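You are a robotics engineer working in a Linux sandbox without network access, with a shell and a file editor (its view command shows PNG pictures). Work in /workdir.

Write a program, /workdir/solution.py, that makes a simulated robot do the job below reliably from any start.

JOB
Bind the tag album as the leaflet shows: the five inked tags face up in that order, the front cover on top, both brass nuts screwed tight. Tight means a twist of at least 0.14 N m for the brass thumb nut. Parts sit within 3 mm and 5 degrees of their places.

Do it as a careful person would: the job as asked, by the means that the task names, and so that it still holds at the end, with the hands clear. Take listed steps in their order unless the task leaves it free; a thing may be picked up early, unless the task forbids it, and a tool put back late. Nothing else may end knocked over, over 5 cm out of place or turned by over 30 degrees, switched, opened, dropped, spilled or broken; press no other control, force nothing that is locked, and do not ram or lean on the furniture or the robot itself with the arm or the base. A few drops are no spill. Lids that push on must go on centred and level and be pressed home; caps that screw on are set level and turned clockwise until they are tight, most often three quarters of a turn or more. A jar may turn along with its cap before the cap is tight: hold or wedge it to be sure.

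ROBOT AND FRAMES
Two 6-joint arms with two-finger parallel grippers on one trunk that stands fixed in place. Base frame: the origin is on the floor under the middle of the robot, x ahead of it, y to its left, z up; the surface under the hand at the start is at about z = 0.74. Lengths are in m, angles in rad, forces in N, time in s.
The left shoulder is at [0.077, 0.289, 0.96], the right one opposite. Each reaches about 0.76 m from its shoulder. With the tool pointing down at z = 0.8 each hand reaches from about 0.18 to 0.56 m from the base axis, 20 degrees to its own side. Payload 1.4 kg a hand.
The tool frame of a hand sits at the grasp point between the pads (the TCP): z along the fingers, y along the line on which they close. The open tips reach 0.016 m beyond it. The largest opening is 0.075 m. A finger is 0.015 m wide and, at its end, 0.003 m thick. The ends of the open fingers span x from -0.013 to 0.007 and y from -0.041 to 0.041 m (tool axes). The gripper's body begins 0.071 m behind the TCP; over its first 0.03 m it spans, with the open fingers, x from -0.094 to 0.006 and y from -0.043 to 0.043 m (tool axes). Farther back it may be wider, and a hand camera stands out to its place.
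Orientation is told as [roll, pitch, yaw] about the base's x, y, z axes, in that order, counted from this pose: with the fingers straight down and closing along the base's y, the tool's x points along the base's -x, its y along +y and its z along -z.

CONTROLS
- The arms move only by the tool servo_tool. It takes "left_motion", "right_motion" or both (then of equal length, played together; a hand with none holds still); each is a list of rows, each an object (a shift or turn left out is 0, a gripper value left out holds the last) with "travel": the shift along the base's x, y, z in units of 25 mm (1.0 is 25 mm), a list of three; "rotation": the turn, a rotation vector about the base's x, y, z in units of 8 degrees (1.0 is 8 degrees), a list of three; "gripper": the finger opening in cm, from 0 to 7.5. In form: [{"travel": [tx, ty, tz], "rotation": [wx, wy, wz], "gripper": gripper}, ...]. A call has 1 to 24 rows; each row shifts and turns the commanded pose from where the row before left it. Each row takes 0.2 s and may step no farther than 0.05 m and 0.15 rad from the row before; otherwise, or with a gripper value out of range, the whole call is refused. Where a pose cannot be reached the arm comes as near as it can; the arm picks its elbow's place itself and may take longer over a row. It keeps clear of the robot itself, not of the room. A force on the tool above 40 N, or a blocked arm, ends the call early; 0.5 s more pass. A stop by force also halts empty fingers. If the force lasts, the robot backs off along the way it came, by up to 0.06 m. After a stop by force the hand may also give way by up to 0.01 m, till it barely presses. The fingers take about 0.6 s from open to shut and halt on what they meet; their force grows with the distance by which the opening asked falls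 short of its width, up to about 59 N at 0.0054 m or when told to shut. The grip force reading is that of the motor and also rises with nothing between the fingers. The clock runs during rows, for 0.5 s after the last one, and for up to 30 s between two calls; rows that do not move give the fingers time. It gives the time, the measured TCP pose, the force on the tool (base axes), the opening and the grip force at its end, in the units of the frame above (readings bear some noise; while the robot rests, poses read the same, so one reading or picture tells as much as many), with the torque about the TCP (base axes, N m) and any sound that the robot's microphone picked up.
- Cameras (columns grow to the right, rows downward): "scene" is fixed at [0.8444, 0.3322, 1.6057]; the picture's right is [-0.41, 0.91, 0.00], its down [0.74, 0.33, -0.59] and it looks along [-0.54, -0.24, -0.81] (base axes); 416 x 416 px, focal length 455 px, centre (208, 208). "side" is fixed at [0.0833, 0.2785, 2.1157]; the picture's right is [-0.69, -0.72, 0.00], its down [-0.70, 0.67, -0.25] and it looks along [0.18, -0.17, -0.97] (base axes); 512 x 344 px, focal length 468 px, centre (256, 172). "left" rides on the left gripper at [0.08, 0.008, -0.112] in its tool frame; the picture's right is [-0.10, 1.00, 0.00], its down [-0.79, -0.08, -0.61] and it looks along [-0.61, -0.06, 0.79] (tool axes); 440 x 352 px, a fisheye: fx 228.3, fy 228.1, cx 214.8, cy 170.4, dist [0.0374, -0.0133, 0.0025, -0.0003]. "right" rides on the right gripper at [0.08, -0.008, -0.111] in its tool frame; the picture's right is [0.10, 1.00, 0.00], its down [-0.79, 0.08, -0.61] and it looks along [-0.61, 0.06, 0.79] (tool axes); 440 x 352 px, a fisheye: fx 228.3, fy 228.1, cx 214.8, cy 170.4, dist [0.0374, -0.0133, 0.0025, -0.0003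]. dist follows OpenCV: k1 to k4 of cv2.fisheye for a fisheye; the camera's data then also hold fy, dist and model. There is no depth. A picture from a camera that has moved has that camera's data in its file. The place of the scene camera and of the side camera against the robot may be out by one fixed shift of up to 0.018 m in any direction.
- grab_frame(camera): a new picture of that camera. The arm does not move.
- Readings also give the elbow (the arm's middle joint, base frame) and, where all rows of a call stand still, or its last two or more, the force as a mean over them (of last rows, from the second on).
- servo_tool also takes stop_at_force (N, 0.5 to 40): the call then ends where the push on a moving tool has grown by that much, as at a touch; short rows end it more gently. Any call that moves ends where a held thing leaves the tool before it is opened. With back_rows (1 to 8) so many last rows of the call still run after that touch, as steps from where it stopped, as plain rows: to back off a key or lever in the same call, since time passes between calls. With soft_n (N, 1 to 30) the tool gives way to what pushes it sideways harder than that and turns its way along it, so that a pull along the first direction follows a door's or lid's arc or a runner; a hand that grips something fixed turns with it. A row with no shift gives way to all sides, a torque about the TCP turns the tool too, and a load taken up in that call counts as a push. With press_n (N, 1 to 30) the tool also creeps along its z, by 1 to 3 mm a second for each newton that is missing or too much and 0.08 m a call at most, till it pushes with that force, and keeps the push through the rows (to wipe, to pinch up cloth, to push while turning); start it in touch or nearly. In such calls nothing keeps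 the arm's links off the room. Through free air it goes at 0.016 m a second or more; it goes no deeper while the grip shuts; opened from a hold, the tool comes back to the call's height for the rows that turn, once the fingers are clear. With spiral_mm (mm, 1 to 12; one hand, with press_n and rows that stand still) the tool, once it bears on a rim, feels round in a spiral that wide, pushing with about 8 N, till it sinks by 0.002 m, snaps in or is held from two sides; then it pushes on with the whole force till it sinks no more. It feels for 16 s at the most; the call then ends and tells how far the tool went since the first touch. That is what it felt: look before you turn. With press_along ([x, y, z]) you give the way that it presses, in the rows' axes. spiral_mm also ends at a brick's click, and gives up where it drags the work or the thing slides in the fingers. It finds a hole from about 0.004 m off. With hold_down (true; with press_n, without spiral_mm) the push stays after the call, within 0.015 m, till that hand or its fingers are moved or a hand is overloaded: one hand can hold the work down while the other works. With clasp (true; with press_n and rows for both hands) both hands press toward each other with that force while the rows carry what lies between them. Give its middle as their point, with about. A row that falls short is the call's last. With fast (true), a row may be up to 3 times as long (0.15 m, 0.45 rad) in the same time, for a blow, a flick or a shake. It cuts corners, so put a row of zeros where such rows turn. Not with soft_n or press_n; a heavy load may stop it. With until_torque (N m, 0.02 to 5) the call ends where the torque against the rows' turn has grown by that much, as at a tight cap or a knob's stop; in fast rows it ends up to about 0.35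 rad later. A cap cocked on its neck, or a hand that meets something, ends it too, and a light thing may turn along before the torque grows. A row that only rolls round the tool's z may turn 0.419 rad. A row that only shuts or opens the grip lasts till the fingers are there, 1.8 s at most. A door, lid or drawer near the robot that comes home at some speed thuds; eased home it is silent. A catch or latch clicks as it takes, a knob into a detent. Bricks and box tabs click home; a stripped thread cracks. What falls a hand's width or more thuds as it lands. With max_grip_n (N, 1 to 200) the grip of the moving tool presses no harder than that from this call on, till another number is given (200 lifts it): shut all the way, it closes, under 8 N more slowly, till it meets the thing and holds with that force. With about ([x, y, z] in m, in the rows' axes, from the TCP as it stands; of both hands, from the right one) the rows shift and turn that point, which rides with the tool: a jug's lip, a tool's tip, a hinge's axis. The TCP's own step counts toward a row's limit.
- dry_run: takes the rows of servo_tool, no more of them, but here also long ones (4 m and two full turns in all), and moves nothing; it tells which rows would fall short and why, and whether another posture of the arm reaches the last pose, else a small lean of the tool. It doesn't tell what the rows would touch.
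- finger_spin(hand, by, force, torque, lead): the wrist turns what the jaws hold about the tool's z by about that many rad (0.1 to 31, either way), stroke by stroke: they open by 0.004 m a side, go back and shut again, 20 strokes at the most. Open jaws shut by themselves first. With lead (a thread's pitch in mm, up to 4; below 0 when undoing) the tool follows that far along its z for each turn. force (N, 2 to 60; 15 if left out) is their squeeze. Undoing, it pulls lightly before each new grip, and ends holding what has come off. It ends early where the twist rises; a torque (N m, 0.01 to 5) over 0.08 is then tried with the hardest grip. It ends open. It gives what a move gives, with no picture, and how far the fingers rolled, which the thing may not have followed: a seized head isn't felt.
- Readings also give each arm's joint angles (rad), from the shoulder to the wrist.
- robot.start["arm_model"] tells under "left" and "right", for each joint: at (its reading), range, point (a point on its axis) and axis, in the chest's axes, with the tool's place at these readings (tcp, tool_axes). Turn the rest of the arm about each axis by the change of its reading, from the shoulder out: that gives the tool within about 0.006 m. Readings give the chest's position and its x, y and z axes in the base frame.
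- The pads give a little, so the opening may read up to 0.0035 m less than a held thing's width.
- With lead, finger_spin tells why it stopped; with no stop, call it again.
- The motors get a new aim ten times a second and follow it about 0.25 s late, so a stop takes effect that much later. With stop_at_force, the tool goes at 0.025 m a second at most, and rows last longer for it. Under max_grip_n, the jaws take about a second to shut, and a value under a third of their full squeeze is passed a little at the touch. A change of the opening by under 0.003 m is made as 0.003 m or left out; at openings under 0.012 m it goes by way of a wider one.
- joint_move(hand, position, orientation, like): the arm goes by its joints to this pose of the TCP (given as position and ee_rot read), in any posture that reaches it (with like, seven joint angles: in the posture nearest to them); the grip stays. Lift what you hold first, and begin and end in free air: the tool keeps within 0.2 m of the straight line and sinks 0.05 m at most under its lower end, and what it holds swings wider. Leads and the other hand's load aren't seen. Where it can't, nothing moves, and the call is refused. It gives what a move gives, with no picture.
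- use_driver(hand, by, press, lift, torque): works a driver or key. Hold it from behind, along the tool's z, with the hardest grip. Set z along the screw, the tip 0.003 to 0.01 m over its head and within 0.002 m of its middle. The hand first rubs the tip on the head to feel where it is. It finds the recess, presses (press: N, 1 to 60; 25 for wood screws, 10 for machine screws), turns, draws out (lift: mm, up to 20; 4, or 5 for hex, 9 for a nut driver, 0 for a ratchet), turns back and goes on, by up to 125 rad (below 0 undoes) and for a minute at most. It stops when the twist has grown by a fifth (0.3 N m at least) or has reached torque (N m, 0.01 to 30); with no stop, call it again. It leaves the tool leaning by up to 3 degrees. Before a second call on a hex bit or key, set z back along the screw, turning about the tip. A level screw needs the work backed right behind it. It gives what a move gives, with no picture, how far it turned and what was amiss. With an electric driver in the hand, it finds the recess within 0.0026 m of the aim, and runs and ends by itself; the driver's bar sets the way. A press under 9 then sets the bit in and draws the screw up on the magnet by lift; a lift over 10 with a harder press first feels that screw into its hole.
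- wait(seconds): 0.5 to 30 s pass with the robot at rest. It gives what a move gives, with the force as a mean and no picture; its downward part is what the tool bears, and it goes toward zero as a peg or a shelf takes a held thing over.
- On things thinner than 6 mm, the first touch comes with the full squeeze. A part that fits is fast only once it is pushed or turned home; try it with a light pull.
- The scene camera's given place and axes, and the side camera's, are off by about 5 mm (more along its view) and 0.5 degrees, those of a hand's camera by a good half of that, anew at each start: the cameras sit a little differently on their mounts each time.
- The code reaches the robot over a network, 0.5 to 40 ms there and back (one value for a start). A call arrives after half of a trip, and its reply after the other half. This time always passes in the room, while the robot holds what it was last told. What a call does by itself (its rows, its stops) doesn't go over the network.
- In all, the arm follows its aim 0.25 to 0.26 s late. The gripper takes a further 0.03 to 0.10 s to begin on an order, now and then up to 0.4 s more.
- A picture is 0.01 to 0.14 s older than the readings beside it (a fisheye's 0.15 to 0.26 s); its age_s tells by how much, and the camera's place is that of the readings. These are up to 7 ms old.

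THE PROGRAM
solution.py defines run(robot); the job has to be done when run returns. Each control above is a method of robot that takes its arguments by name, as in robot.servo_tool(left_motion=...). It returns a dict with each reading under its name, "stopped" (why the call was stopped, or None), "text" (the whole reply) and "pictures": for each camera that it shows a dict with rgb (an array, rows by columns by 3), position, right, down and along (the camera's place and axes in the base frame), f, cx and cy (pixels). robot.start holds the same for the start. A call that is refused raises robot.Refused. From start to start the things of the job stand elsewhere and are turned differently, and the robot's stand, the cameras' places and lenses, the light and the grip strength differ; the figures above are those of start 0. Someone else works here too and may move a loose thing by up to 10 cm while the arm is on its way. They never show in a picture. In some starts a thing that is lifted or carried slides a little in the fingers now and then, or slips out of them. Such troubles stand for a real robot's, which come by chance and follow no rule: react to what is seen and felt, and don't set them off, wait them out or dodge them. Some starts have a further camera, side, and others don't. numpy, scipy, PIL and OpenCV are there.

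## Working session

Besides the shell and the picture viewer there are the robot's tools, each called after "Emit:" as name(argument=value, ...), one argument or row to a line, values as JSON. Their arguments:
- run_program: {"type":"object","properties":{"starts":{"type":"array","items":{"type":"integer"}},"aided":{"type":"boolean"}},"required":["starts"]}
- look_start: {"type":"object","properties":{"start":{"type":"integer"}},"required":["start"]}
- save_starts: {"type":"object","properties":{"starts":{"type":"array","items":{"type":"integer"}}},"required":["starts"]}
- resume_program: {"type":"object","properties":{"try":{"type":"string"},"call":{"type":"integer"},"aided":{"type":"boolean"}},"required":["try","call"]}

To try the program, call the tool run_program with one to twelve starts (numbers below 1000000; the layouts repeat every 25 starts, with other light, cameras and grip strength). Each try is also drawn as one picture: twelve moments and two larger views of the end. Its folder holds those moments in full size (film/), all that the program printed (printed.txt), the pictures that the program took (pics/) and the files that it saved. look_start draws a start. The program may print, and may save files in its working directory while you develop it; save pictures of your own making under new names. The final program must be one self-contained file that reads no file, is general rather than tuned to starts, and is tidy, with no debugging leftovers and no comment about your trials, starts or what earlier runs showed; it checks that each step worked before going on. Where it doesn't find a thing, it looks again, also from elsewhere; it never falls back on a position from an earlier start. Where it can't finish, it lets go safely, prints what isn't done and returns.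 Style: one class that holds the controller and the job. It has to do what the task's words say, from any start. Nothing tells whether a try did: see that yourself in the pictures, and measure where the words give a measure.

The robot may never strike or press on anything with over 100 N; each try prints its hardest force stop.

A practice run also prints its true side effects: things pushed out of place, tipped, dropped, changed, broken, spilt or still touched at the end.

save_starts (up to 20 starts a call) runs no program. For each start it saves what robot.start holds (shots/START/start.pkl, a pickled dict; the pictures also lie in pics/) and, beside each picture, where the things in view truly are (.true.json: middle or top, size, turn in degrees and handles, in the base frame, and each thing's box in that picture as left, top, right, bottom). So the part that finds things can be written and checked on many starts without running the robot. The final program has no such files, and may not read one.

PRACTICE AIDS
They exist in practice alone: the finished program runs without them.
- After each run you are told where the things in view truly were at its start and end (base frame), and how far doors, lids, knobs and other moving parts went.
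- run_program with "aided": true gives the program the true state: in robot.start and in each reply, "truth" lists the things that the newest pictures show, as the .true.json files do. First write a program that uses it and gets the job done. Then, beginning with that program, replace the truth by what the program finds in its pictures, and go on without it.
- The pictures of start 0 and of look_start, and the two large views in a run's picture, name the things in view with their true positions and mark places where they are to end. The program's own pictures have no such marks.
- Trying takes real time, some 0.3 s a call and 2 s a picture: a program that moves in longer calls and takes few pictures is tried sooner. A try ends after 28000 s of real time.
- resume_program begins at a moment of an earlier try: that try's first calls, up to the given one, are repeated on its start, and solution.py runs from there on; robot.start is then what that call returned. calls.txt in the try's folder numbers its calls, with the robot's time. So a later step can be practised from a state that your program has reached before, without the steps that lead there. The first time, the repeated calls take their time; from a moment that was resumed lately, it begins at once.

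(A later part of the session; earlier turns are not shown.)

Emit:
run_program(
  starts=[12,13,14,15,16,17,18,19,20,21,23,24],
  aided=true,
)

```text
start 12: the program ran to its end; ended at 40 s after 27 calls; force stops 0; side effects: none; picture: runs/022_start12/film.png
truly, at the start (base frame, m): album back middle [0.46, -0.042, 0.755], turned 89.0 degrees; blue album tag middle [0.342, 0.168, 0.757], turned -86.0 degrees; green album tag middle [0.479, 0.177, 0.757], turned -86.0 degrees; yellow album tag middle [0.347, 0.082, 0.757], turned -86.0 degrees; orange album tag middle [0.336, 0.253, 0.757], turned -86.0 degrees; pink album tag middle [0.35, -0.239, 0.757], turned -89.0 degrees; album front cover middle [0.351, -0.325, 0.758], turned -89.0 degrees; brass thumb nut middle [0.473, -0.26, 0.754], turned 125.0 degrees; brass thumb nut middle [0.467, -0.3, 0.754], turned 167.0 degrees; album cover board middle [0.413, -0.324, 0.748], turned -89.0 degrees; album tag board middle [0.403, 0.172, 0.748], turned -86.0 degrees; album leaflet middle [0.689, -0.032, 0.873], turned -89.0 degrees
truly, at the end (base frame, m): album back middle [0.46, -0.042, 0.755], turned 89.0 degrees; blue album tag middle [0.342, 0.168, 0.757], turned -86.0 degrees; green album tag middle [0.479, 0.177, 0.757], turned -86.0 degrees; yellow album tag middle [0.347, 0.082, 0.757], turned -86.0 degrees; orange album tag middle [0.336, 0.253, 0.757], turned -86.0 degrees; pink album tag middle [0.35, -0.239, 0.757], turned -89.0 degrees; album front cover middle [0.351, -0.325, 0.758], turned -89.0 degrees; brass thumb nut middle [0.473, -0.26, 0.754], turned 125.0 degrees; brass thumb nut middle [0.467, -0.3, 0.754], turned 167.0 degrees; album cover board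 middle [0.413, -0.324, 0.748], turned -89.0 degrees; album tag board middle [0.403, 0.172, 0.748], turned -86.0 degrees

start 13: the program ran to its end; ended at 40 s after 27 calls; force stops 0; side effects: none; picture: runs/022_start13/film.png
truly, at the start (base frame, m): album back middle [0.465, -0.056, 0.755], turned 58.0 degrees; blue album tag middle [0.401, 0.201, 0.757], turned -107.0 degrees; green album tag middle [0.533, 0.161, 0.757], turned -107.0 degrees; yellow album tag middle [0.376, 0.118, 0.757], turned -107.0 degrees; orange album tag middle [0.426, 0.283, 0.757], turned -107.0 degrees; pink album tag middle [0.439, -0.218, 0.757], turned -100.0 degrees; album front cover middle [0.423, -0.303, 0.758], turned -100.0 degrees; brass thumb nut middle [0.562, -0.264, 0.754], turned 156.0 degrees; brass thumb nut middle [0.535, -0.313, 0.754], turned 80.0 degrees; album cover board middle [0.484, -0.314, 0.748], turned -100.0 degrees; album tag board middle [0.46, 0.183, 0.748], turned -107.0 degrees
truly, at the end (base frame, m): album back middle [0.465, -0.056, 0.755], turned 58.0 degrees; blue album tag middle [0.401, 0.201, 0.757], turned -107.0 degrees; green album tag middle [0.533, 0.161, 0.757], turned -107.0 degrees; yellow album tag middle [0.376, 0.118, 0.757], turned -107.0 degrees; orange album tag middle [0.426, 0.283, 0.757], turned -107.0 degrees; pink album tag middle [0.439, -0.218, 0.757], turned -100.0 degrees; album front cover middle [0.423, -0.303, 0.758], turned -100.0 degrees; brass thumb nut middle [0.562, -0.264, 0.754], turned 156.0 degrees; brass thumb nut middle [0.535, -0.313, 0.754], turned 80.0 degrees; album cover board middle [0.484, -0.314, 0.748], turned -100.0 degrees; album tag board middle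 [0.46, 0.183, 0.748], turned -107.0 degrees

start 14: the program ran to its end; ended at 39 s after 27 calls; force stops 0; side effects: none; picture: runs/022_start14/film.png
truly, at the start (base frame, m): album back middle [0.526, 0.09, 0.755], turned 90.0 degrees; blue album tag middle [0.477, 0.358, 0.757], turned -85.0 degrees; green album tag middle [0.614, 0.371, 0.757], turned -85.0 degrees; yellow album tag middle [0.485, 0.273, 0.757], turned -85.0 degrees; orange album tag middle [0.468, 0.444, 0.757], turned -85.0 degrees; pink album tag middle [0.461, -0.098, 0.757], turned -91.0 degrees; album front cover middle [0.459, -0.184, 0.758], turned -91.0 degrees; brass thumb nut middle [0.572, -0.106, 0.754], turned 89.0 degrees; brass thumb nut middle [0.571, -0.176, 0.754], turned 89.0 degrees; album cover board middle [0.521, -0.185, 0.748], turned -91.0 degrees; album tag board middle [0.538, 0.364, 0.748], turned -85.0 degrees
truly, at the end (base frame, m): album back middle [0.526, 0.09, 0.755], turned 90.0 degrees; blue album tag middle [0.477, 0.358, 0.757], turned -85.0 degrees; green album tag middle [0.614, 0.371, 0.757], turned -85.0 degrees; yellow album tag middle [0.485, 0.273, 0.757], turned -85.0 degrees; orange album tag middle [0.468, 0.444, 0.757], turned -85.0 degrees; pink album tag middle [0.461, -0.098, 0.757], turned -91.0 degrees; album front cover middle [0.459, -0.184, 0.758], turned -91.0 degrees; brass thumb nut middle [0.572, -0.106, 0.754], turned 89.0 degrees; brass thumb nut middle [0.571, -0.176, 0.754], turned 89.0 degrees; album tag board middle [0.538, 0.364, 0.748], turned -85.0 degrees; album cover board middle [0.521, -0.185, 0.748], turned -91.0 degrees

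start 15: the program ran to its end; ended at 39 s after 27 calls; force stops 0; side effects: none; picture: runs/022_start15/film.png
truly, at the start (base frame, m): album back middle [0.412, 0.006, 0.755], turned -146.0 degrees; blue album tag middle [0.425, 0.248, 0.757], turned -88.0 degrees; green album tag middle [0.563, 0.254, 0.757], turned -88.0 degrees; yellow album tag middle [0.429, 0.162, 0.757], turned -88.0 degrees; orange album tag middle [0.422, 0.334, 0.757], turned -88.0 degrees; pink album tag middle [0.378, -0.193, 0.757], turned -80.0 degrees; album front cover middle [0.394, -0.277, 0.758], turned -80.0 degrees; brass thumb nut middle [0.474, -0.197, 0.754], turned 134.0 degrees; brass thumb nut middle [0.502, -0.247, 0.754], turned 100.0 degrees; album tag board middle [0.487, 0.251, 0.748], turned -88.0 degrees; album cover board middle [0.455, -0.266, 0.748], turned -80.0 degrees
truly, at the end (base frame, m): album back middle [0.412, 0.006, 0.755], turned -146.0 degrees; blue album tag middle [0.425, 0.248, 0.757], turned -88.0 degrees; green album tag middle [0.563, 0.254, 0.757], turned -88.0 degrees; yellow album tag middle [0.429, 0.162, 0.757], turned -88.0 degrees; orange album tag middle [0.422, 0.334, 0.757], turned -88.0 degrees; pink album tag middle [0.378, -0.193, 0.757], turned -80.0 degrees; album front cover middle [0.394, -0.277, 0.758], turned -80.0 degrees; brass thumb nut middle [0.474, -0.197, 0.754], turned 134.0 degrees; brass thumb nut middle [0.502, -0.247, 0.754], turned 100.0 degrees; album cover board middle [0.455, -0.266, 0.748], turned -80.0 degrees; album tag board middle [0.487, 0.251, 0.748], turned -88.0 degrees

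start 16: the program ran to its end; ended at 39 s after 27 calls; force stops 0; side effects: none; picture: runs/022_start16/film.png
truly, at the start (base frame, m): album back middle [0.314, -0.032, 0.755], turned -13.0 degrees; blue album tag middle [0.298, 0.26, 0.757], turned -116.0 degrees; green album tag middle [0.421, 0.198, 0.757], turned -116.0 degrees; yellow album tag middle [0.259, 0.183, 0.757], turned -116.0 degrees; orange album tag middle [0.336, 0.337, 0.757], turned -116.0 degrees; pink album tag middle [0.32, -0.182, 0.757], turned -86.0 degrees; album front cover middle [0.327, -0.268, 0.758], turned -86.0 degrees; brass thumb nut middle [0.432, -0.18, 0.754], turned 94.0 degrees; brass thumb nut middle [0.437, -0.25, 0.754], turned 94.0 degrees; album tag board middle [0.353, 0.232, 0.748], turned -116.0 degrees; album cover board middle [0.388, -0.264, 0.748], turned -86.0 degrees; album leaflet middle [0.661, -0.107, 0.873], turned -95.0 degrees
truly, at the end (base frame, m): album back middle [0.314, -0.032, 0.755], turned -13.0 degrees; blue album tag middle [0.298, 0.26, 0.757], turned -116.0 degrees; green album tag middle [0.421, 0.198, 0.757], turned -116.0 degrees; yellow album tag middle [0.259, 0.183, 0.757], turned -116.0 degrees; orange album tag middle [0.336, 0.337, 0.757], turned -116.0 degrees; pink album tag middle [0.32, -0.182, 0.757], turned -86.0 degrees; album front cover middle [0.327, -0.268, 0.758], turned -86.0 degrees; brass thumb nut middle [0.432, -0.18, 0.754], turned 94.0 degrees; brass thumb nut middle [0.437, -0.25, 0.754], turned 94.0 degrees; album tag board middle [0.353, 0.232, 0.748], turned -116.0 degrees; album cover board middle [0.388, -0.264, 0.748], turned -86.0 degrees

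start 17: the program ran to its end; ended at 40 s after 27 calls; force stops 0; side effects: none; picture: runs/022_start17/film.png
truly, at the start (base frame, m): album back middle [0.434, -0.054, 0.755], turned -76.0 degrees; blue album tag middle [0.348, 0.246, 0.757], turned -99.0 degrees; green album tag middle [0.485, 0.225, 0.757], turned -99.0 degrees; yellow album tag middle [0.335, 0.161, 0.757], turned -99.0 degrees; orange album tag middle [0.362, 0.331, 0.757], turned -99.0 degrees; pink album tag middle [0.338, -0.199, 0.757], turned -90.0 degrees; album front cover middle [0.338, -0.285, 0.758], turned -90.0 degrees; brass thumb nut middle [0.45, -0.205, 0.754], turned 90.0 degrees; brass thumb nut middle [0.45, -0.275, 0.754], turned 90.0 degrees; album tag board middle [0.41, 0.236, 0.748], turned -99.0 degrees; album cover board middle [0.4, -0.285, 0.748], turned -90.0 degrees; album leaflet middle [0.697, -0.127, 0.873], turned -83.0 degrees
truly, at the end (base frame, m): album back middle [0.434, -0.054, 0.755], turned -76.0 degrees; blue album tag middle [0.348, 0.246, 0.757], turned -99.0 degrees; green album tag middle [0.485, 0.225, 0.757], turned -99.0 degrees; yellow album tag middle [0.335, 0.161, 0.757], turned -99.0 degrees; orange album tag middle [0.362, 0.331, 0.757], turned -99.0 degrees; pink album tag middle [0.338, -0.199, 0.757], turned -90.0 degrees; album front cover middle [0.338, -0.285, 0.758], turned -90.0 degrees; brass thumb nut middle [0.45, -0.205, 0.754], turned 90.0 degrees; brass thumb nut middle [0.45, -0.275, 0.754], turned 90.0 degrees; album cover board middle [0.4, -0.285, 0.748], turned -90.0 degrees; album tag board middle [0.41, 0.236, 0.748], turned -99.0 degrees

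start 18: the program ran to its end; ended at 40 s after 27 calls; force stops 0; side effects: none; picture: runs/022_start18/film.png
truly, at the start (base frame, m): album back middle [0.342, -0.051, 0.755], turned -43.0 degrees; blue album tag middle [0.35, 0.251, 0.757], turned -93.0 degrees; green album tag middle [0.488, 0.244, 0.757], turned -93.0 degrees; yellow album tag middle [0.346, 0.165, 0.757], turned -93.0 degrees; orange album tag middle [0.355, 0.337, 0.757], turned -93.0 degrees; pink album tag middle [0.37, -0.192, 0.757], turned -98.0 degrees; album front cover middle [0.357, -0.277, 0.758], turned -98.0 degrees; brass thumb nut middle [0.48, -0.214, 0.754], turned 82.0 degrees; brass thumb nut middle [0.47, -0.283, 0.754], turned 82.0 degrees; album tag board middle [0.412, 0.248, 0.748], turned -93.0 degrees; album cover board middle [0.419, -0.286, 0.748], turned -98.0 degrees; album leaflet middle [0.743, 0.004, 0.873], turned -94.0 degrees
truly, at the end (base frame, m): album back middle [0.342, -0.051, 0.755], turned -43.0 degrees; blue album tag middle [0.35, 0.251, 0.757], turned -93.0 degrees; green album tag middle [0.488, 0.244, 0.757], turned -93.0 degrees; yellow album tag middle [0.346, 0.165, 0.757], turned -93.0 degrees; orange album tag middle [0.355, 0.337, 0.757], turned -93.0 degrees; pink album tag middle [0.37, -0.192, 0.757], turned -98.0 degrees; album front cover middle [0.357, -0.277, 0.758], turned -98.0 degrees; brass thumb nut middle [0.48, -0.214, 0.754], turned 82.0 degrees; brass thumb nut middle [0.47, -0.283, 0.754], turned 82.0 degrees; album cover board middle [0.419, -0.286, 0.748], turned -98.0 degrees; album tag board middle [0.412, 0.248, 0.748], turned -93.0 degrees

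start 19: the program ran to its end; ended at 39 s after 27 calls; force stops 0; side effects: none; picture: runs/022_start19/film.png
truly, at the start (base frame, m): album back middle [0.352, -0.068, 0.755], turned 43.0 degrees; blue album tag middle [0.346, 0.245, 0.757], turned -101.0 degrees; green album tag middle [0.481, 0.219, 0.757], turned -101.0 degrees; yellow album tag middle [0.33, 0.161, 0.757], turned -101.0 degrees; orange album tag middle [0.362, 0.329, 0.757], turned -101.0 degrees; pink album tag middle [0.383, -0.2, 0.757], turned -88.0 degrees; album front cover middle [0.387, -0.286, 0.758], turned -88.0 degrees; brass thumb nut middle [0.496, -0.202, 0.754], turned 92.0 degrees; brass thumb nut middle [0.499, -0.272, 0.754], turned 92.0 degrees; album cover board middle [0.449, -0.284, 0.748], turned -88.0 degrees; album tag board middle [0.407, 0.233, 0.748], turned -101.0 degrees; album leaflet middle [0.729, 0.055, 0.873], turned -90.0 degrees
truly, at the end (base frame, m): album back middle [0.352, -0.068, 0.755], turned 43.0 degrees; blue album tag middle [0.346, 0.245, 0.757], turned -101.0 degrees; green album tag middle [0.481, 0.219, 0.757], turned -101.0 degrees; yellow album tag middle [0.33, 0.161, 0.757], turned -101.0 degrees; orange album tag middle [0.362, 0.329, 0.757], turned -101.0 degrees; pink album tag middle [0.383, -0.2, 0.757], turned -88.0 degrees; album front cover middle [0.387, -0.286, 0.758], turned -88.0 degrees; brass thumb nut middle [0.496, -0.202, 0.754], turned 92.0 degrees; brass thumb nut middle [0.499, -0.272, 0.754], turned 92.0 degrees; album cover board middle [0.449, -0.284, 0.748], turned -88.0 degrees; album tag board middle [0.407, 0.233, 0.748], turned -101.0 degrees

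start 20: the program ran to its end; ended at 40 s after 27 calls; force stops 0; side effects: none; picture: runs/022_start20/film.png
truly, at the start (base frame, m): album back middle [0.41, 0.115, 0.755], turned -127.0 degrees; blue album tag middle [0.33, 0.339, 0.757], turned -93.0 degrees; green album tag middle [0.468, 0.332, 0.757], turned -93.0 degrees; yellow album tag middle [0.326, 0.254, 0.757], turned -93.0 degrees; orange album tag middle [0.335, 0.425, 0.757], turned -93.0 degrees; pink album tag middle [0.321, -0.069, 0.757], turned -94.0 degrees; album front cover middle [0.316, -0.155, 0.758], turned -94.0 degrees; brass thumb nut middle [0.433, -0.082, 0.754], turned 86.0 degrees; brass thumb nut middle [0.437, -0.155, 0.754], turned 123.0 degrees; album tag board middle [0.392, 0.336, 0.748], turned -93.0 degrees; album cover board middle [0.378, -0.158, 0.748], turned -94.0 degrees; album leaflet middle [0.67, 0.184, 0.873], turned -92.0 degrees
truly, at the end (base frame, m): album back middle [0.41, 0.115, 0.755], turned -127.0 degrees; blue album tag middle [0.33, 0.339, 0.757], turned -93.0 degrees; green album tag middle [0.468, 0.332, 0.757], turned -93.0 degrees; yellow album tag middle [0.326, 0.254, 0.757], turned -93.0 degrees; orange album tag middle [0.335, 0.425, 0.757], turned -93.0 degrees; pink album tag middle [0.321, -0.069, 0.757], turned -94.0 degrees; album front cover middle [0.316, -0.155, 0.758], turned -94.0 degrees; brass thumb nut middle [0.433, -0.082, 0.754], turned 86.0 degrees; brass thumb nut middle [0.437, -0.155, 0.754], turned 123.0 degrees; album tag board middle [0.392, 0.336, 0.748], turned -93.0 degrees; album cover board middle [0.378, -0.158, 0.748], turned -94.0 degrees

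start 21: the program ran to its end; ended at 40 s after 27 calls; force stops 0; side effects: none; picture: runs/022_start21/film.png
truly, at the start (base frame, m): album back middle [0.39, 0.081, 0.755], turned 31.0 degrees; blue album tag middle [0.406, 0.329, 0.757], turned -103.0 degrees; green album tag middle [0.541, 0.299, 0.757], turned -103.0 degrees; yellow album tag middle [0.388, 0.245, 0.757], turned -103.0 degrees; orange album tag middle [0.425, 0.413, 0.757], turned -103.0 degrees; pink album tag middle [0.419, -0.094, 0.757], turned -93.0 degrees; album front cover middle [0.415, -0.18, 0.758], turned -93.0 degrees; brass thumb nut middle [0.531, -0.105, 0.754], turned 87.0 degrees; brass thumb nut middle [0.545, -0.168, 0.754], turned 119.0 degrees; album tag board middle [0.467, 0.316, 0.748], turned -103.0 degrees; album cover board middle [0.477, -0.182, 0.748], turned -93.0 degrees
truly, at the end (base frame, m): album back middle [0.39, 0.081, 0.755], turned 31.0 degrees; blue album tag middle [0.406, 0.329, 0.757], turned -103.0 degrees; green album tag middle [0.541, 0.299, 0.757], turned -103.0 degrees; yellow album tag middle [0.388, 0.245, 0.757], turned -103.0 degrees; orange album tag middle [0.425, 0.413, 0.757], turned -103.0 degrees; pink album tag middle [0.419, -0.094, 0.757], turned -93.0 degrees; album front cover middle [0.415, -0.18, 0.758], turned -93.0 degrees; brass thumb nut middle [0.531, -0.105, 0.754], turned 87.0 degrees; brass thumb nut middle [0.545, -0.168, 0.754], turned 119.0 degrees; album tag board middle [0.467, 0.316, 0.748], turned -103.0 degrees; album cover board middle [0.477, -0.182, 0.748], turned -93.0 degrees

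start 23: the program ran to its end; ended at 39 s after 27 calls; force stops 0; side effects: none; picture: runs/022_start23/film.png
truly, at the start (base frame, m): album back middle [0.323, -0.036, 0.755], turned 180.0 degrees; blue album tag middle [0.31, 0.243, 0.757], turned -100.0 degrees; green album tag middle [0.446, 0.219, 0.757], turned -100.0 degrees; yellow album tag middle [0.295, 0.158, 0.757], turned -100.0 degrees; orange album tag middle [0.325, 0.328, 0.757], turned -100.0 degrees; pink album tag middle [0.308, -0.186, 0.757], turned -96.0 degrees; album front cover middle [0.298, -0.272, 0.758], turned -96.0 degrees; brass thumb nut middle [0.418, -0.204, 0.754], turned 84.0 degrees; brass thumb nut middle [0.411, -0.274, 0.754], turned 84.0 degrees; album tag board middle [0.371, 0.232, 0.748], turned -100.0 degrees; album cover board middle [0.36, -0.278, 0.748], turned -96.0 degrees; album leaflet middle [0.689, 0.047, 0.873], turned -98.0 degrees
truly, at the end (base frame, m): album back middle [0.323, -0.036, 0.755], turned 180.0 degrees; blue album tag middle [0.31, 0.243, 0.757], turned -100.0 degrees; green album tag middle [0.446, 0.219, 0.757], turned -100.0 degrees; yellow album tag middle [0.295, 0.158, 0.757], turned -100.0 degrees; orange album tag middle [0.325, 0.328, 0.757], turned -100.0 degrees; pink album tag middle [0.308, -0.186, 0.757], turned -96.0 degrees; album front cover middle [0.298, -0.272, 0.758], turned -96.0 degrees; brass thumb nut middle [0.418, -0.204, 0.754], turned 84.0 degrees; brass thumb nut middle [0.411, -0.274, 0.754], turned 84.0 degrees; album cover board middle [0.36, -0.278, 0.748], turned -96.0 degrees; album tag board middle [0.371, 0.232, 0.748], turned -100.0 degrees

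start 24: the program ran to its end; ended at 39 s after 27 calls; force stops 0; side effects: none; picture: runs/022_start24/film.png
truly, at the start (base frame, m): album back middle [0.438, 0.072, 0.755], turned -42.0 degrees; blue album tag middle [0.448, 0.354, 0.757], turned -91.0 degrees; green album tag middle [0.586, 0.352, 0.757], turned -91.0 degrees; yellow album tag middle [0.447, 0.268, 0.757], turned -91.0 degrees; orange album tag middle [0.45, 0.44, 0.757], turned -91.0 degrees; pink album tag middle [0.441, -0.067, 0.757], turned -87.0 degrees; album front cover middle [0.445, -0.153, 0.758], turned -87.0 degrees; brass thumb nut middle [0.553, -0.067, 0.754], turned 93.0 degrees; brass thumb nut middle [0.557, -0.137, 0.754], turned 93.0 degrees; album tag board middle [0.51, 0.353, 0.748], turned -91.0 degrees; album cover board middle [0.507, -0.15, 0.748], turned -87.0 degrees
truly, at the end (base frame, m): album back middle [0.438, 0.072, 0.755], turned -42.0 degrees; blue album tag middle [0.448, 0.354, 0.757], turned -91.0 degrees; green album tag middle [0.586, 0.352, 0.757], turned -91.0 degrees; yellow album tag middle [0.447, 0.268, 0.757], turned -91.0 degrees; orange album tag middle [0.45, 0.44, 0.757], turned -91.0 degrees; pink album tag middle [0.441, -0.067, 0.757], turned -87.0 degrees; album front cover middle [0.445, -0.153, 0.758], turned -87.0 degrees; brass thumb nut middle [0.553, -0.067, 0.754], turned 93.0 degrees; brass thumb nut middle [0.557, -0.137, 0.754], turned 93.0 degrees; album tag board middle [0.51, 0.353, 0.748], turned -91.0 degrees; album cover board middle [0.507, -0.15, 0.748], turned -87.0 degrees
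```

```bash
cd /workdir; ls; wc -l src/*.py; cat src/00_head.py src/10_move.py
```

```text
a10.py
a11.py
a12.py
a2.py
a3.py
a4.py
a5.py
a6.py
a7.py
a8.py
a9.py
built.py
cam.py
col.pkl
devh.py
devlog.py
dv.py
exp10.py
exp11.py
exp12.py
exp13.py
exp14.py
exp15.py
exp16.py
exp17.py
exp2.py
exp3.py
exp4.py
exp5.py
exp6.py
exp7.py
exp8.py
exp9.py
k1.py
kin.py
m1.py
m2.py
m3.py
mk.py
mont.py
pics
plot.py
runs
shots
solution.py
src
src_v1
start0
t1.py
tr.py
v
vw.py
  138 src/00_head.py
  151 src/10_move.py
  188 src/20_see.py
   79 src/40_job.py
  556 total
"""Binds the tag album: five tags and the front cover onto the posts, then both nuts.

Poses are 4x4 matrices.  A part's frame sits in the middle of its top face, x along
its length towards the tags' eyelet, y towards the edge with the holes.
"""
from itertools import product
from types import SimpleNamespace

import cv2
import numpy as np
from scipy.ndimage import gaussian_filter1d
from scipy.optimize import least_squares
from scipy.spatial.transform import Rotation

HANDS = ("left", "right")
TAGS = ("blue tag", "green tag", "yellow tag", "orange tag", "pink tag")  # as on the leaflet
LEAVES = TAGS + ("front cover",)
BOARDS = ("tag board", "cover board")
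NUTS = ("first nut", "second nut")

TABLE = 0.74
SLAT = 0.008
POSTS = np.array([[-0.034, 0.018], [0.030, 0.018]])
POST_HEIGHT = 0.025
TIP = np.array([0.005, 0.0, 0.015])  # middle of the fingertips in the tool frame
JOINTS = [0, 1, 3, 4, 5, 6]  # the readings that belong to real joints
FRICTION = np.array([0.008, 0.032, 0.018, 0.022, 0.018, 0.015])  # first guess of how far each joint trails
SCATTER = np.array([0.002, 0.003, 0.003, 0.003, 0.002, 0.002])  # how well a joint can be stopped
STIFFNESS = np.array([80.0, 80.0, 80.0, 10.0, 10.0, 10.0])  # N m a radian
BENT_ELBOW = 0.6


def turn(vector):
    return cv2.Rodrigues(np.asarray(vector, float))[0]


def pose(place=(0, 0, 0), axes=None):
    result = np.eye(4)
    result[:3, 3] = place
    if axes is not None:
        result[:3, :3] = axes
    return result


def flat(x, y, z=0.0, yaw=0.0):
    return pose((x, y, z), turn((0, 0, yaw)))


def inv(a):
    return pose(-a[:3, :3].T @ a[:3, 3], a[:3, :3].T)


def apply(a, points):
    return np.asarray(points) @ a[:3, :3].T + a[:3, 3]


def rotvec(axes):
    return Rotation.from_matrix(axes).as_rotvec()


def gap(a, b):
    """Shift and turn, in the base's axes, that take pose a to pose b."""
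    return np.r_[b[:3, 3] - a[:3, 3], rotvec(b[:3, :3] @ a[:3, :3].T)]


def shifted(a, step):
    return pose(a[:3, 3] + step[:3], turn(step[3:]) @ a[:3, :3])


def raised(a, height):
    return pose(a[:3, 3] + [0, 0, height], a[:3, :3])


def yaw_of(a):
    return np.arctan2(a[1, 0], a[0, 0])


def wrap(angle):
    return (angle + np.pi) % (2 * np.pi) - np.pi


def tool_axes(yaw=0.0, lean=0.0):
    """Fingers down, leaning forward by lean, with the whole hand turned by yaw."""
    return turn((0, 0, yaw)) @ turn((0, -lean, 0)) @ np.diag([-1.0, 1.0, -1.0])


def grip_pose(point, yaw, lean):
    """Tool pose with the fingertips at the point."""
    axes = tool_axes(yaw, lean)
    return pose(point - axes @ TIP, axes)


def plate(length, width, thickness, colours, corner=0.0, cut=0.0, pitch=0.006, top_only=False):
    """A flat part with marks along its outline: short stretches of edge to look for."""
    x, y = length / 2, width / 2
    ends = [(x, cut - y), (x, y - cut), (x - cut, y), (-x, y), (-x, -y), (x - cut, -y)]
    outline = np.array(ends if cut else ends[:2] + ends[3:5])
    marks = []
    for side, (a, b) in enumerate(zip(outline, np.roll(outline, -1, 0))):
        size = np.linalg.norm(b - a)
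        along, span = (b - a) / size, size - 2 * corner
        count = max(1, round(span / pitch))
        marks += [[*(a + along * (corner + span * (i + 0.5) / count)), along[1], -along[0], span / count, side]
                  for i in range(count)]
    return SimpleNamespace(length=length, width=width, thickness=thickness, outline=outline, top_only=top_only,
                           marks=np.array(marks), colours=np.array(colours, np.float32))


def disc(width, thickness, colours):
    angles = np.arange(24) * np.pi / 12
    out = np.c_[np.cos(angles), np.sin(angles)]
    marks = np.c_[out * width / 2, out, np.full(24, 0.002), np.arange(24) // 3]
    return SimpleNamespace(length=width, width=width, thickness=thickness, outline=out * width / 2, top_only=False,
                           marks=marks, colours=np.array(colours, np.float32))


# Each shape lists the mixes of red, green and blue that fall across its edge, from the inside out.
INKS = ((-1, 0, 1), (-0.7, 1.2, -0.5), (0, 1, -1), (1, -1, 0), (0.7, -1.1, 0.4))
SHAPES = {name: plate(0.108, 0.054, 0.0024, [ink], corner=0.002, cut=0.008, top_only=True)
          for name, ink in zip(TAGS, INKS)}
SHAPES["front cover"] = plate(0.114, 0.058, 0.0048, [(-0.3, -0.5, 0), (1, 0, -1)], corner=0.004)
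SHAPES["album back"] = plate(0.114, 0.058, 0.0058, [(-0.5, -0.3, 0)], corner=0.004)
SHAPES.update({name: plate(0.26, 0.26, 0.008, [(-1, 0, 1)], corner=0.005, pitch=0.0125) for name in BOARDS})
SHAPES.update({name: disc(0.019, 0.0074, [(0.3, 0.7, -1)]) for name in NUTS})
SLOTS = {name: slice(6 * i, 6 * i + 6) for i, name in enumerate(HANDS + tuple(SHAPES))}


class AlbumBinder:
    def __init__(self, robot):
        self.robot = robot
        self.reading = robot.start
        self.arms = {hand: self.make_arm(hand) for hand in HANDS}
        self.places = {}  # pose of each part: in the world, or in the tool frame while it is held
        self.holder = {}
        self.spread = np.zeros((6 * len(SLOTS),) * 2)  # joint covariance of the arms' offsets and the places
        for hand in HANDS:
            self.doubt(hand, [0.015, 0.025, 0.035, 0.04, 0.04, 0.04])

    # ------------------------------------------------------------------ arms

    def make_arm(self, hand):
        model = self.robot.start["arm_model"][hand]
        chest = pose(self.reading["chest position"], turn(rotvec(np.transpose(self.reading["chest axes"]))))
        axes = np.array(model["axis"])[JOINTS]
        tool = self.read_pose(hand)
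        return SimpleNamespace(
            zero=np.array(model["at"])[JOINTS], limits=np.array(model["range"])[JOINTS],
            points=apply(chest, model["point"])[JOINTS],
            axes=axes / np.linalg.norm(axes, axis=1)[:, None] @ chest[:3, :3].T,
            rest=chest @ pose(model["tcp"], turn(rotvec(np.transpose(model["tool_axes"])))),
            mount=inv(tool) @ self.camera_pose(self.robot.start["pictures"][hand]),
            angles=np.array(self.reading[hand + "_joint angles"])[JOINTS],
            offset=np.zeros(6),  # true joint angles less the read ones
            lag=np.array([-FRICTION, FRICTION]),  # command less reading after a move down, and after one up
            command=tool, known=(None, None))

    def read_pose(self, hand):
        axes = Rotation.from_euler("xyz", self.reading[hand + "_ee_rot"]).as_matrix() @ tool_axes()
        return pose(self.reading[hand + "_position"], axes)

    def forward(self, hand, angles):
        """Tool pose at these joint angles, and its Jacobian in the base's axes."""
        arm, chain, axes, points = self.arms[hand], np.eye(4), [], []
        if not np.array_equal(angles, arm.known[0]):
            for axis, point, angle in zip(arm.axes, arm.points, angles - arm.zero):
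                axes.append(chain[:3, :3] @ axis)
                points.append(apply(chain, point))
                spin = turn(axis * angle)
                chain = chain @ pose(point - spin @ point, spin)
            tool = chain @ arm.rest
            arm.known = angles.copy(), (tool, np.vstack([np.cross(axes, tool[:3, 3] - points).T, np.transpose(axes)]))
        return arm.known[1]

    def inverse(self, hand, goal, angles):
        """Joint angles near the given ones that put the tool at the goal, or None."""
        for _ in range(40):
            tool, jacobian = self.forward(hand, angles)
            miss = gap(tool, goal)
            if np.abs(miss).max() < 1e-6:
                return angles
            step = np.linalg.solve(jacobian.T @ jacobian + 1e-6 * np.eye(6), jacobian.T @ miss)
            angles = angles + step / max(1, np.abs(step).max() / 0.3)
        return None

    def tool(self, hand):
        """Where the tool truly is, as far as the pictures have shown."""
        return self.forward(hand, self.arms[hand].angles + self.arms[hand].offset)[0].copy()

    def own_jacobian(self, hand):
        tool, jacobian = self.forward(hand, self.arms[hand].angles + self.arms[hand].offset)
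        return np.kron(np.eye(2), tool[:3, :3].T) @ jacobian

    def place(self, name):
        return self.tool(self.holder[name]) @ self.places[name] if name in self.holder else self.places[name]

    def note(self, reply):
        """Takes in new readings; every joint that has moved is known a little less well."""
        self.reading = reply
        for hand, arm in self.arms.items():
            angles = np.array(reply[hand + "_joint angles"])[JOINTS]
            moved, arm.angles = np.abs(angles - arm.angles), angles
            self.doubt(hand, min(moved.max(), 0.004) + 0.02 * moved + 0.005 * moved.max(), keep=True)
        return reply

    def send(self, hand, commands, grip=None, **options):
        """Plays commanded poses as rows, cutting up any step that is too long for one."""
        arm, rows = self.arms[hand], []
        for command in commands:
            step = gap(arm.command, command)
            count = 1 + int(max(np.linalg.norm(step[:3]) / 0.048, np.linalg.norm(step[3:]) / 0.145))
            rows += [{"travel": (step[:3] / count / 0.025).tolist(),
                      "rotation": (step[3:] / count / np.radians(8)).tolist()}] * count
            arm.command = command
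        if grip is not None:
            rows[0] = dict(rows[0], gripper=100 * grip)
        for first in range(0, len(rows), 24):
            self.note(self.robot.servo_tool(**{hand + "_motion": rows[first:first + 24]}, **options))
        return self.reading

    def solve(self, hand, goal):
        """Joint readings at which the tool truly is at the goal, or None where that is out of easy reach."""
        arm = self.arms[hand]
        x, y = goal[:2, 3] - arm.points[0, :2]
        heading = np.arctan2(y, x)
        roll = wrap(np.arctan2(-goal[0, 1], goal[1, 1]) - heading)
        side = np.sign(arm.axes[0, 2])
        angles = self.inverse(hand, goal, np.array([side * heading, 0.5, 1.4, 1.1, 1.57, -side * roll]))
        if angles is None:
            return None
        angles = angles - arm.offset
        inside = (angles > arm.limits[:, 0] + 0.05).all() and (angles < arm.limits[:, 1] - 0.05).all()
        return angles if inside and angles[2] > BENT_ELBOW else None

    def follow(self, hand, path, grip=None, rest=True, press=0.0):
        """Takes the joints through these readings, leading each by its friction, and lets them rest at the end."""
        arm = self.arms[hand]
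        steps = np.diff([arm.angles, *path], axis=0)
        slack = arm.lag.mean(0)
        leads = np.where(np.abs(steps) > 1e-6, np.where(steps > 0, arm.lag[1], arm.lag[0]), slack)
        loads = np.array([-press * self.forward(hand, angles)[1][2] / STIFFNESS for angles in path])
        leads, slack = leads + loads, slack + loads[-1]
        aims = [*(path + leads), *[path[-1] + leads[-1]] * 2] + [path[-1] + slack] * rest
        self.send(hand, [self.forward(hand, aim)[0] for aim in aims], grip)
        run = steps[-4:].sum(0)
        way = (run > 0).astype(int)
        rate = 0.4 * np.clip(np.abs(run) / 0.008, 0, 1) * (run * steps[-1] > 0) * (rest and not press)
        arm.lag[way, range(6)] += rate * np.clip(path[-1] - arm.angles, -0.02, 0.02)
        arm.lag = np.clip(arm.lag, np.outer([-2, 0], FRICTION) - 0.004, np.outer([0, 2], FRICTION) + 0.004)

    @staticmethod
    def eased(length, pace):
        """Shares of a way, one a row, that slow down towards its end."""
        return np.sin(np.linspace(0, np.pi / 2, 3 + int(1.5 * length / pace))[1:])

    def drive(self, hand, angles, pace=0.1, grip=None):
        start = self.arms[hand].angles
        self.follow(hand, start + np.outer(self.eased(np.abs(angles - start).max(), pace), angles - start), grip)

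    def twist(self, hand, centre, angle, sink=0.0, rest=True, press=0.0):
        """Turns the tool about the upright line through the centre, counter-clockwise."""
        start = inv(pose(centre)) @ self.tool(hand)
        path = [self.solve(hand, pose(centre) @ flat(0, 0, -sink * share, angle * share) @ start)
                for share in self.eased(abs(angle), 0.12)]
        if any(angles is None for angles in path):
            raise RuntimeError(f"a turn is out of the {hand} arm's reach")
        self.follow(hand, np.array(path), rest=rest, press=press)

    def move(self, hand, goal, pace=0.1, grip=None):
        angles = self.solve(hand, goal)
        if angles is None:
            raise RuntimeError(f"a pose is out of the {hand} arm's reach")
        self.drive(hand, angles, pace, grip)

    def nudge(self, hand, goal, weights):
        """Corrects a small miss with the joints that promise the best result: each one used adds some scatter."""
        arm = self.arms[hand]
        tool, jacobian = self.forward(hand, arm.angles + arm.offset)
        effect, miss = weights @ jacobian, weights @ gap(tool, goal)
        options = []
        for used in np.array(list(product((0, 1), repeat=6)))[1:]:
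            columns = effect * used
            step = np.linalg.solve(columns.T @ columns + np.eye(6) / 0.1 ** 2, columns.T @ miss)
            options.append((np.sum((columns @ step - miss) ** 2) + np.sum((columns * SCATTER) ** 2), step))
        self.drive(hand, arm.angles + min(options, key=lambda option: option[0])[1], pace=0.02)

    def set_grip(self, hand, opening, force=200):
        self.send(hand, [self.arms[hand].command] * 3, opening, max_grip_n=force)
        return self.reading[hand + "_width"]
```

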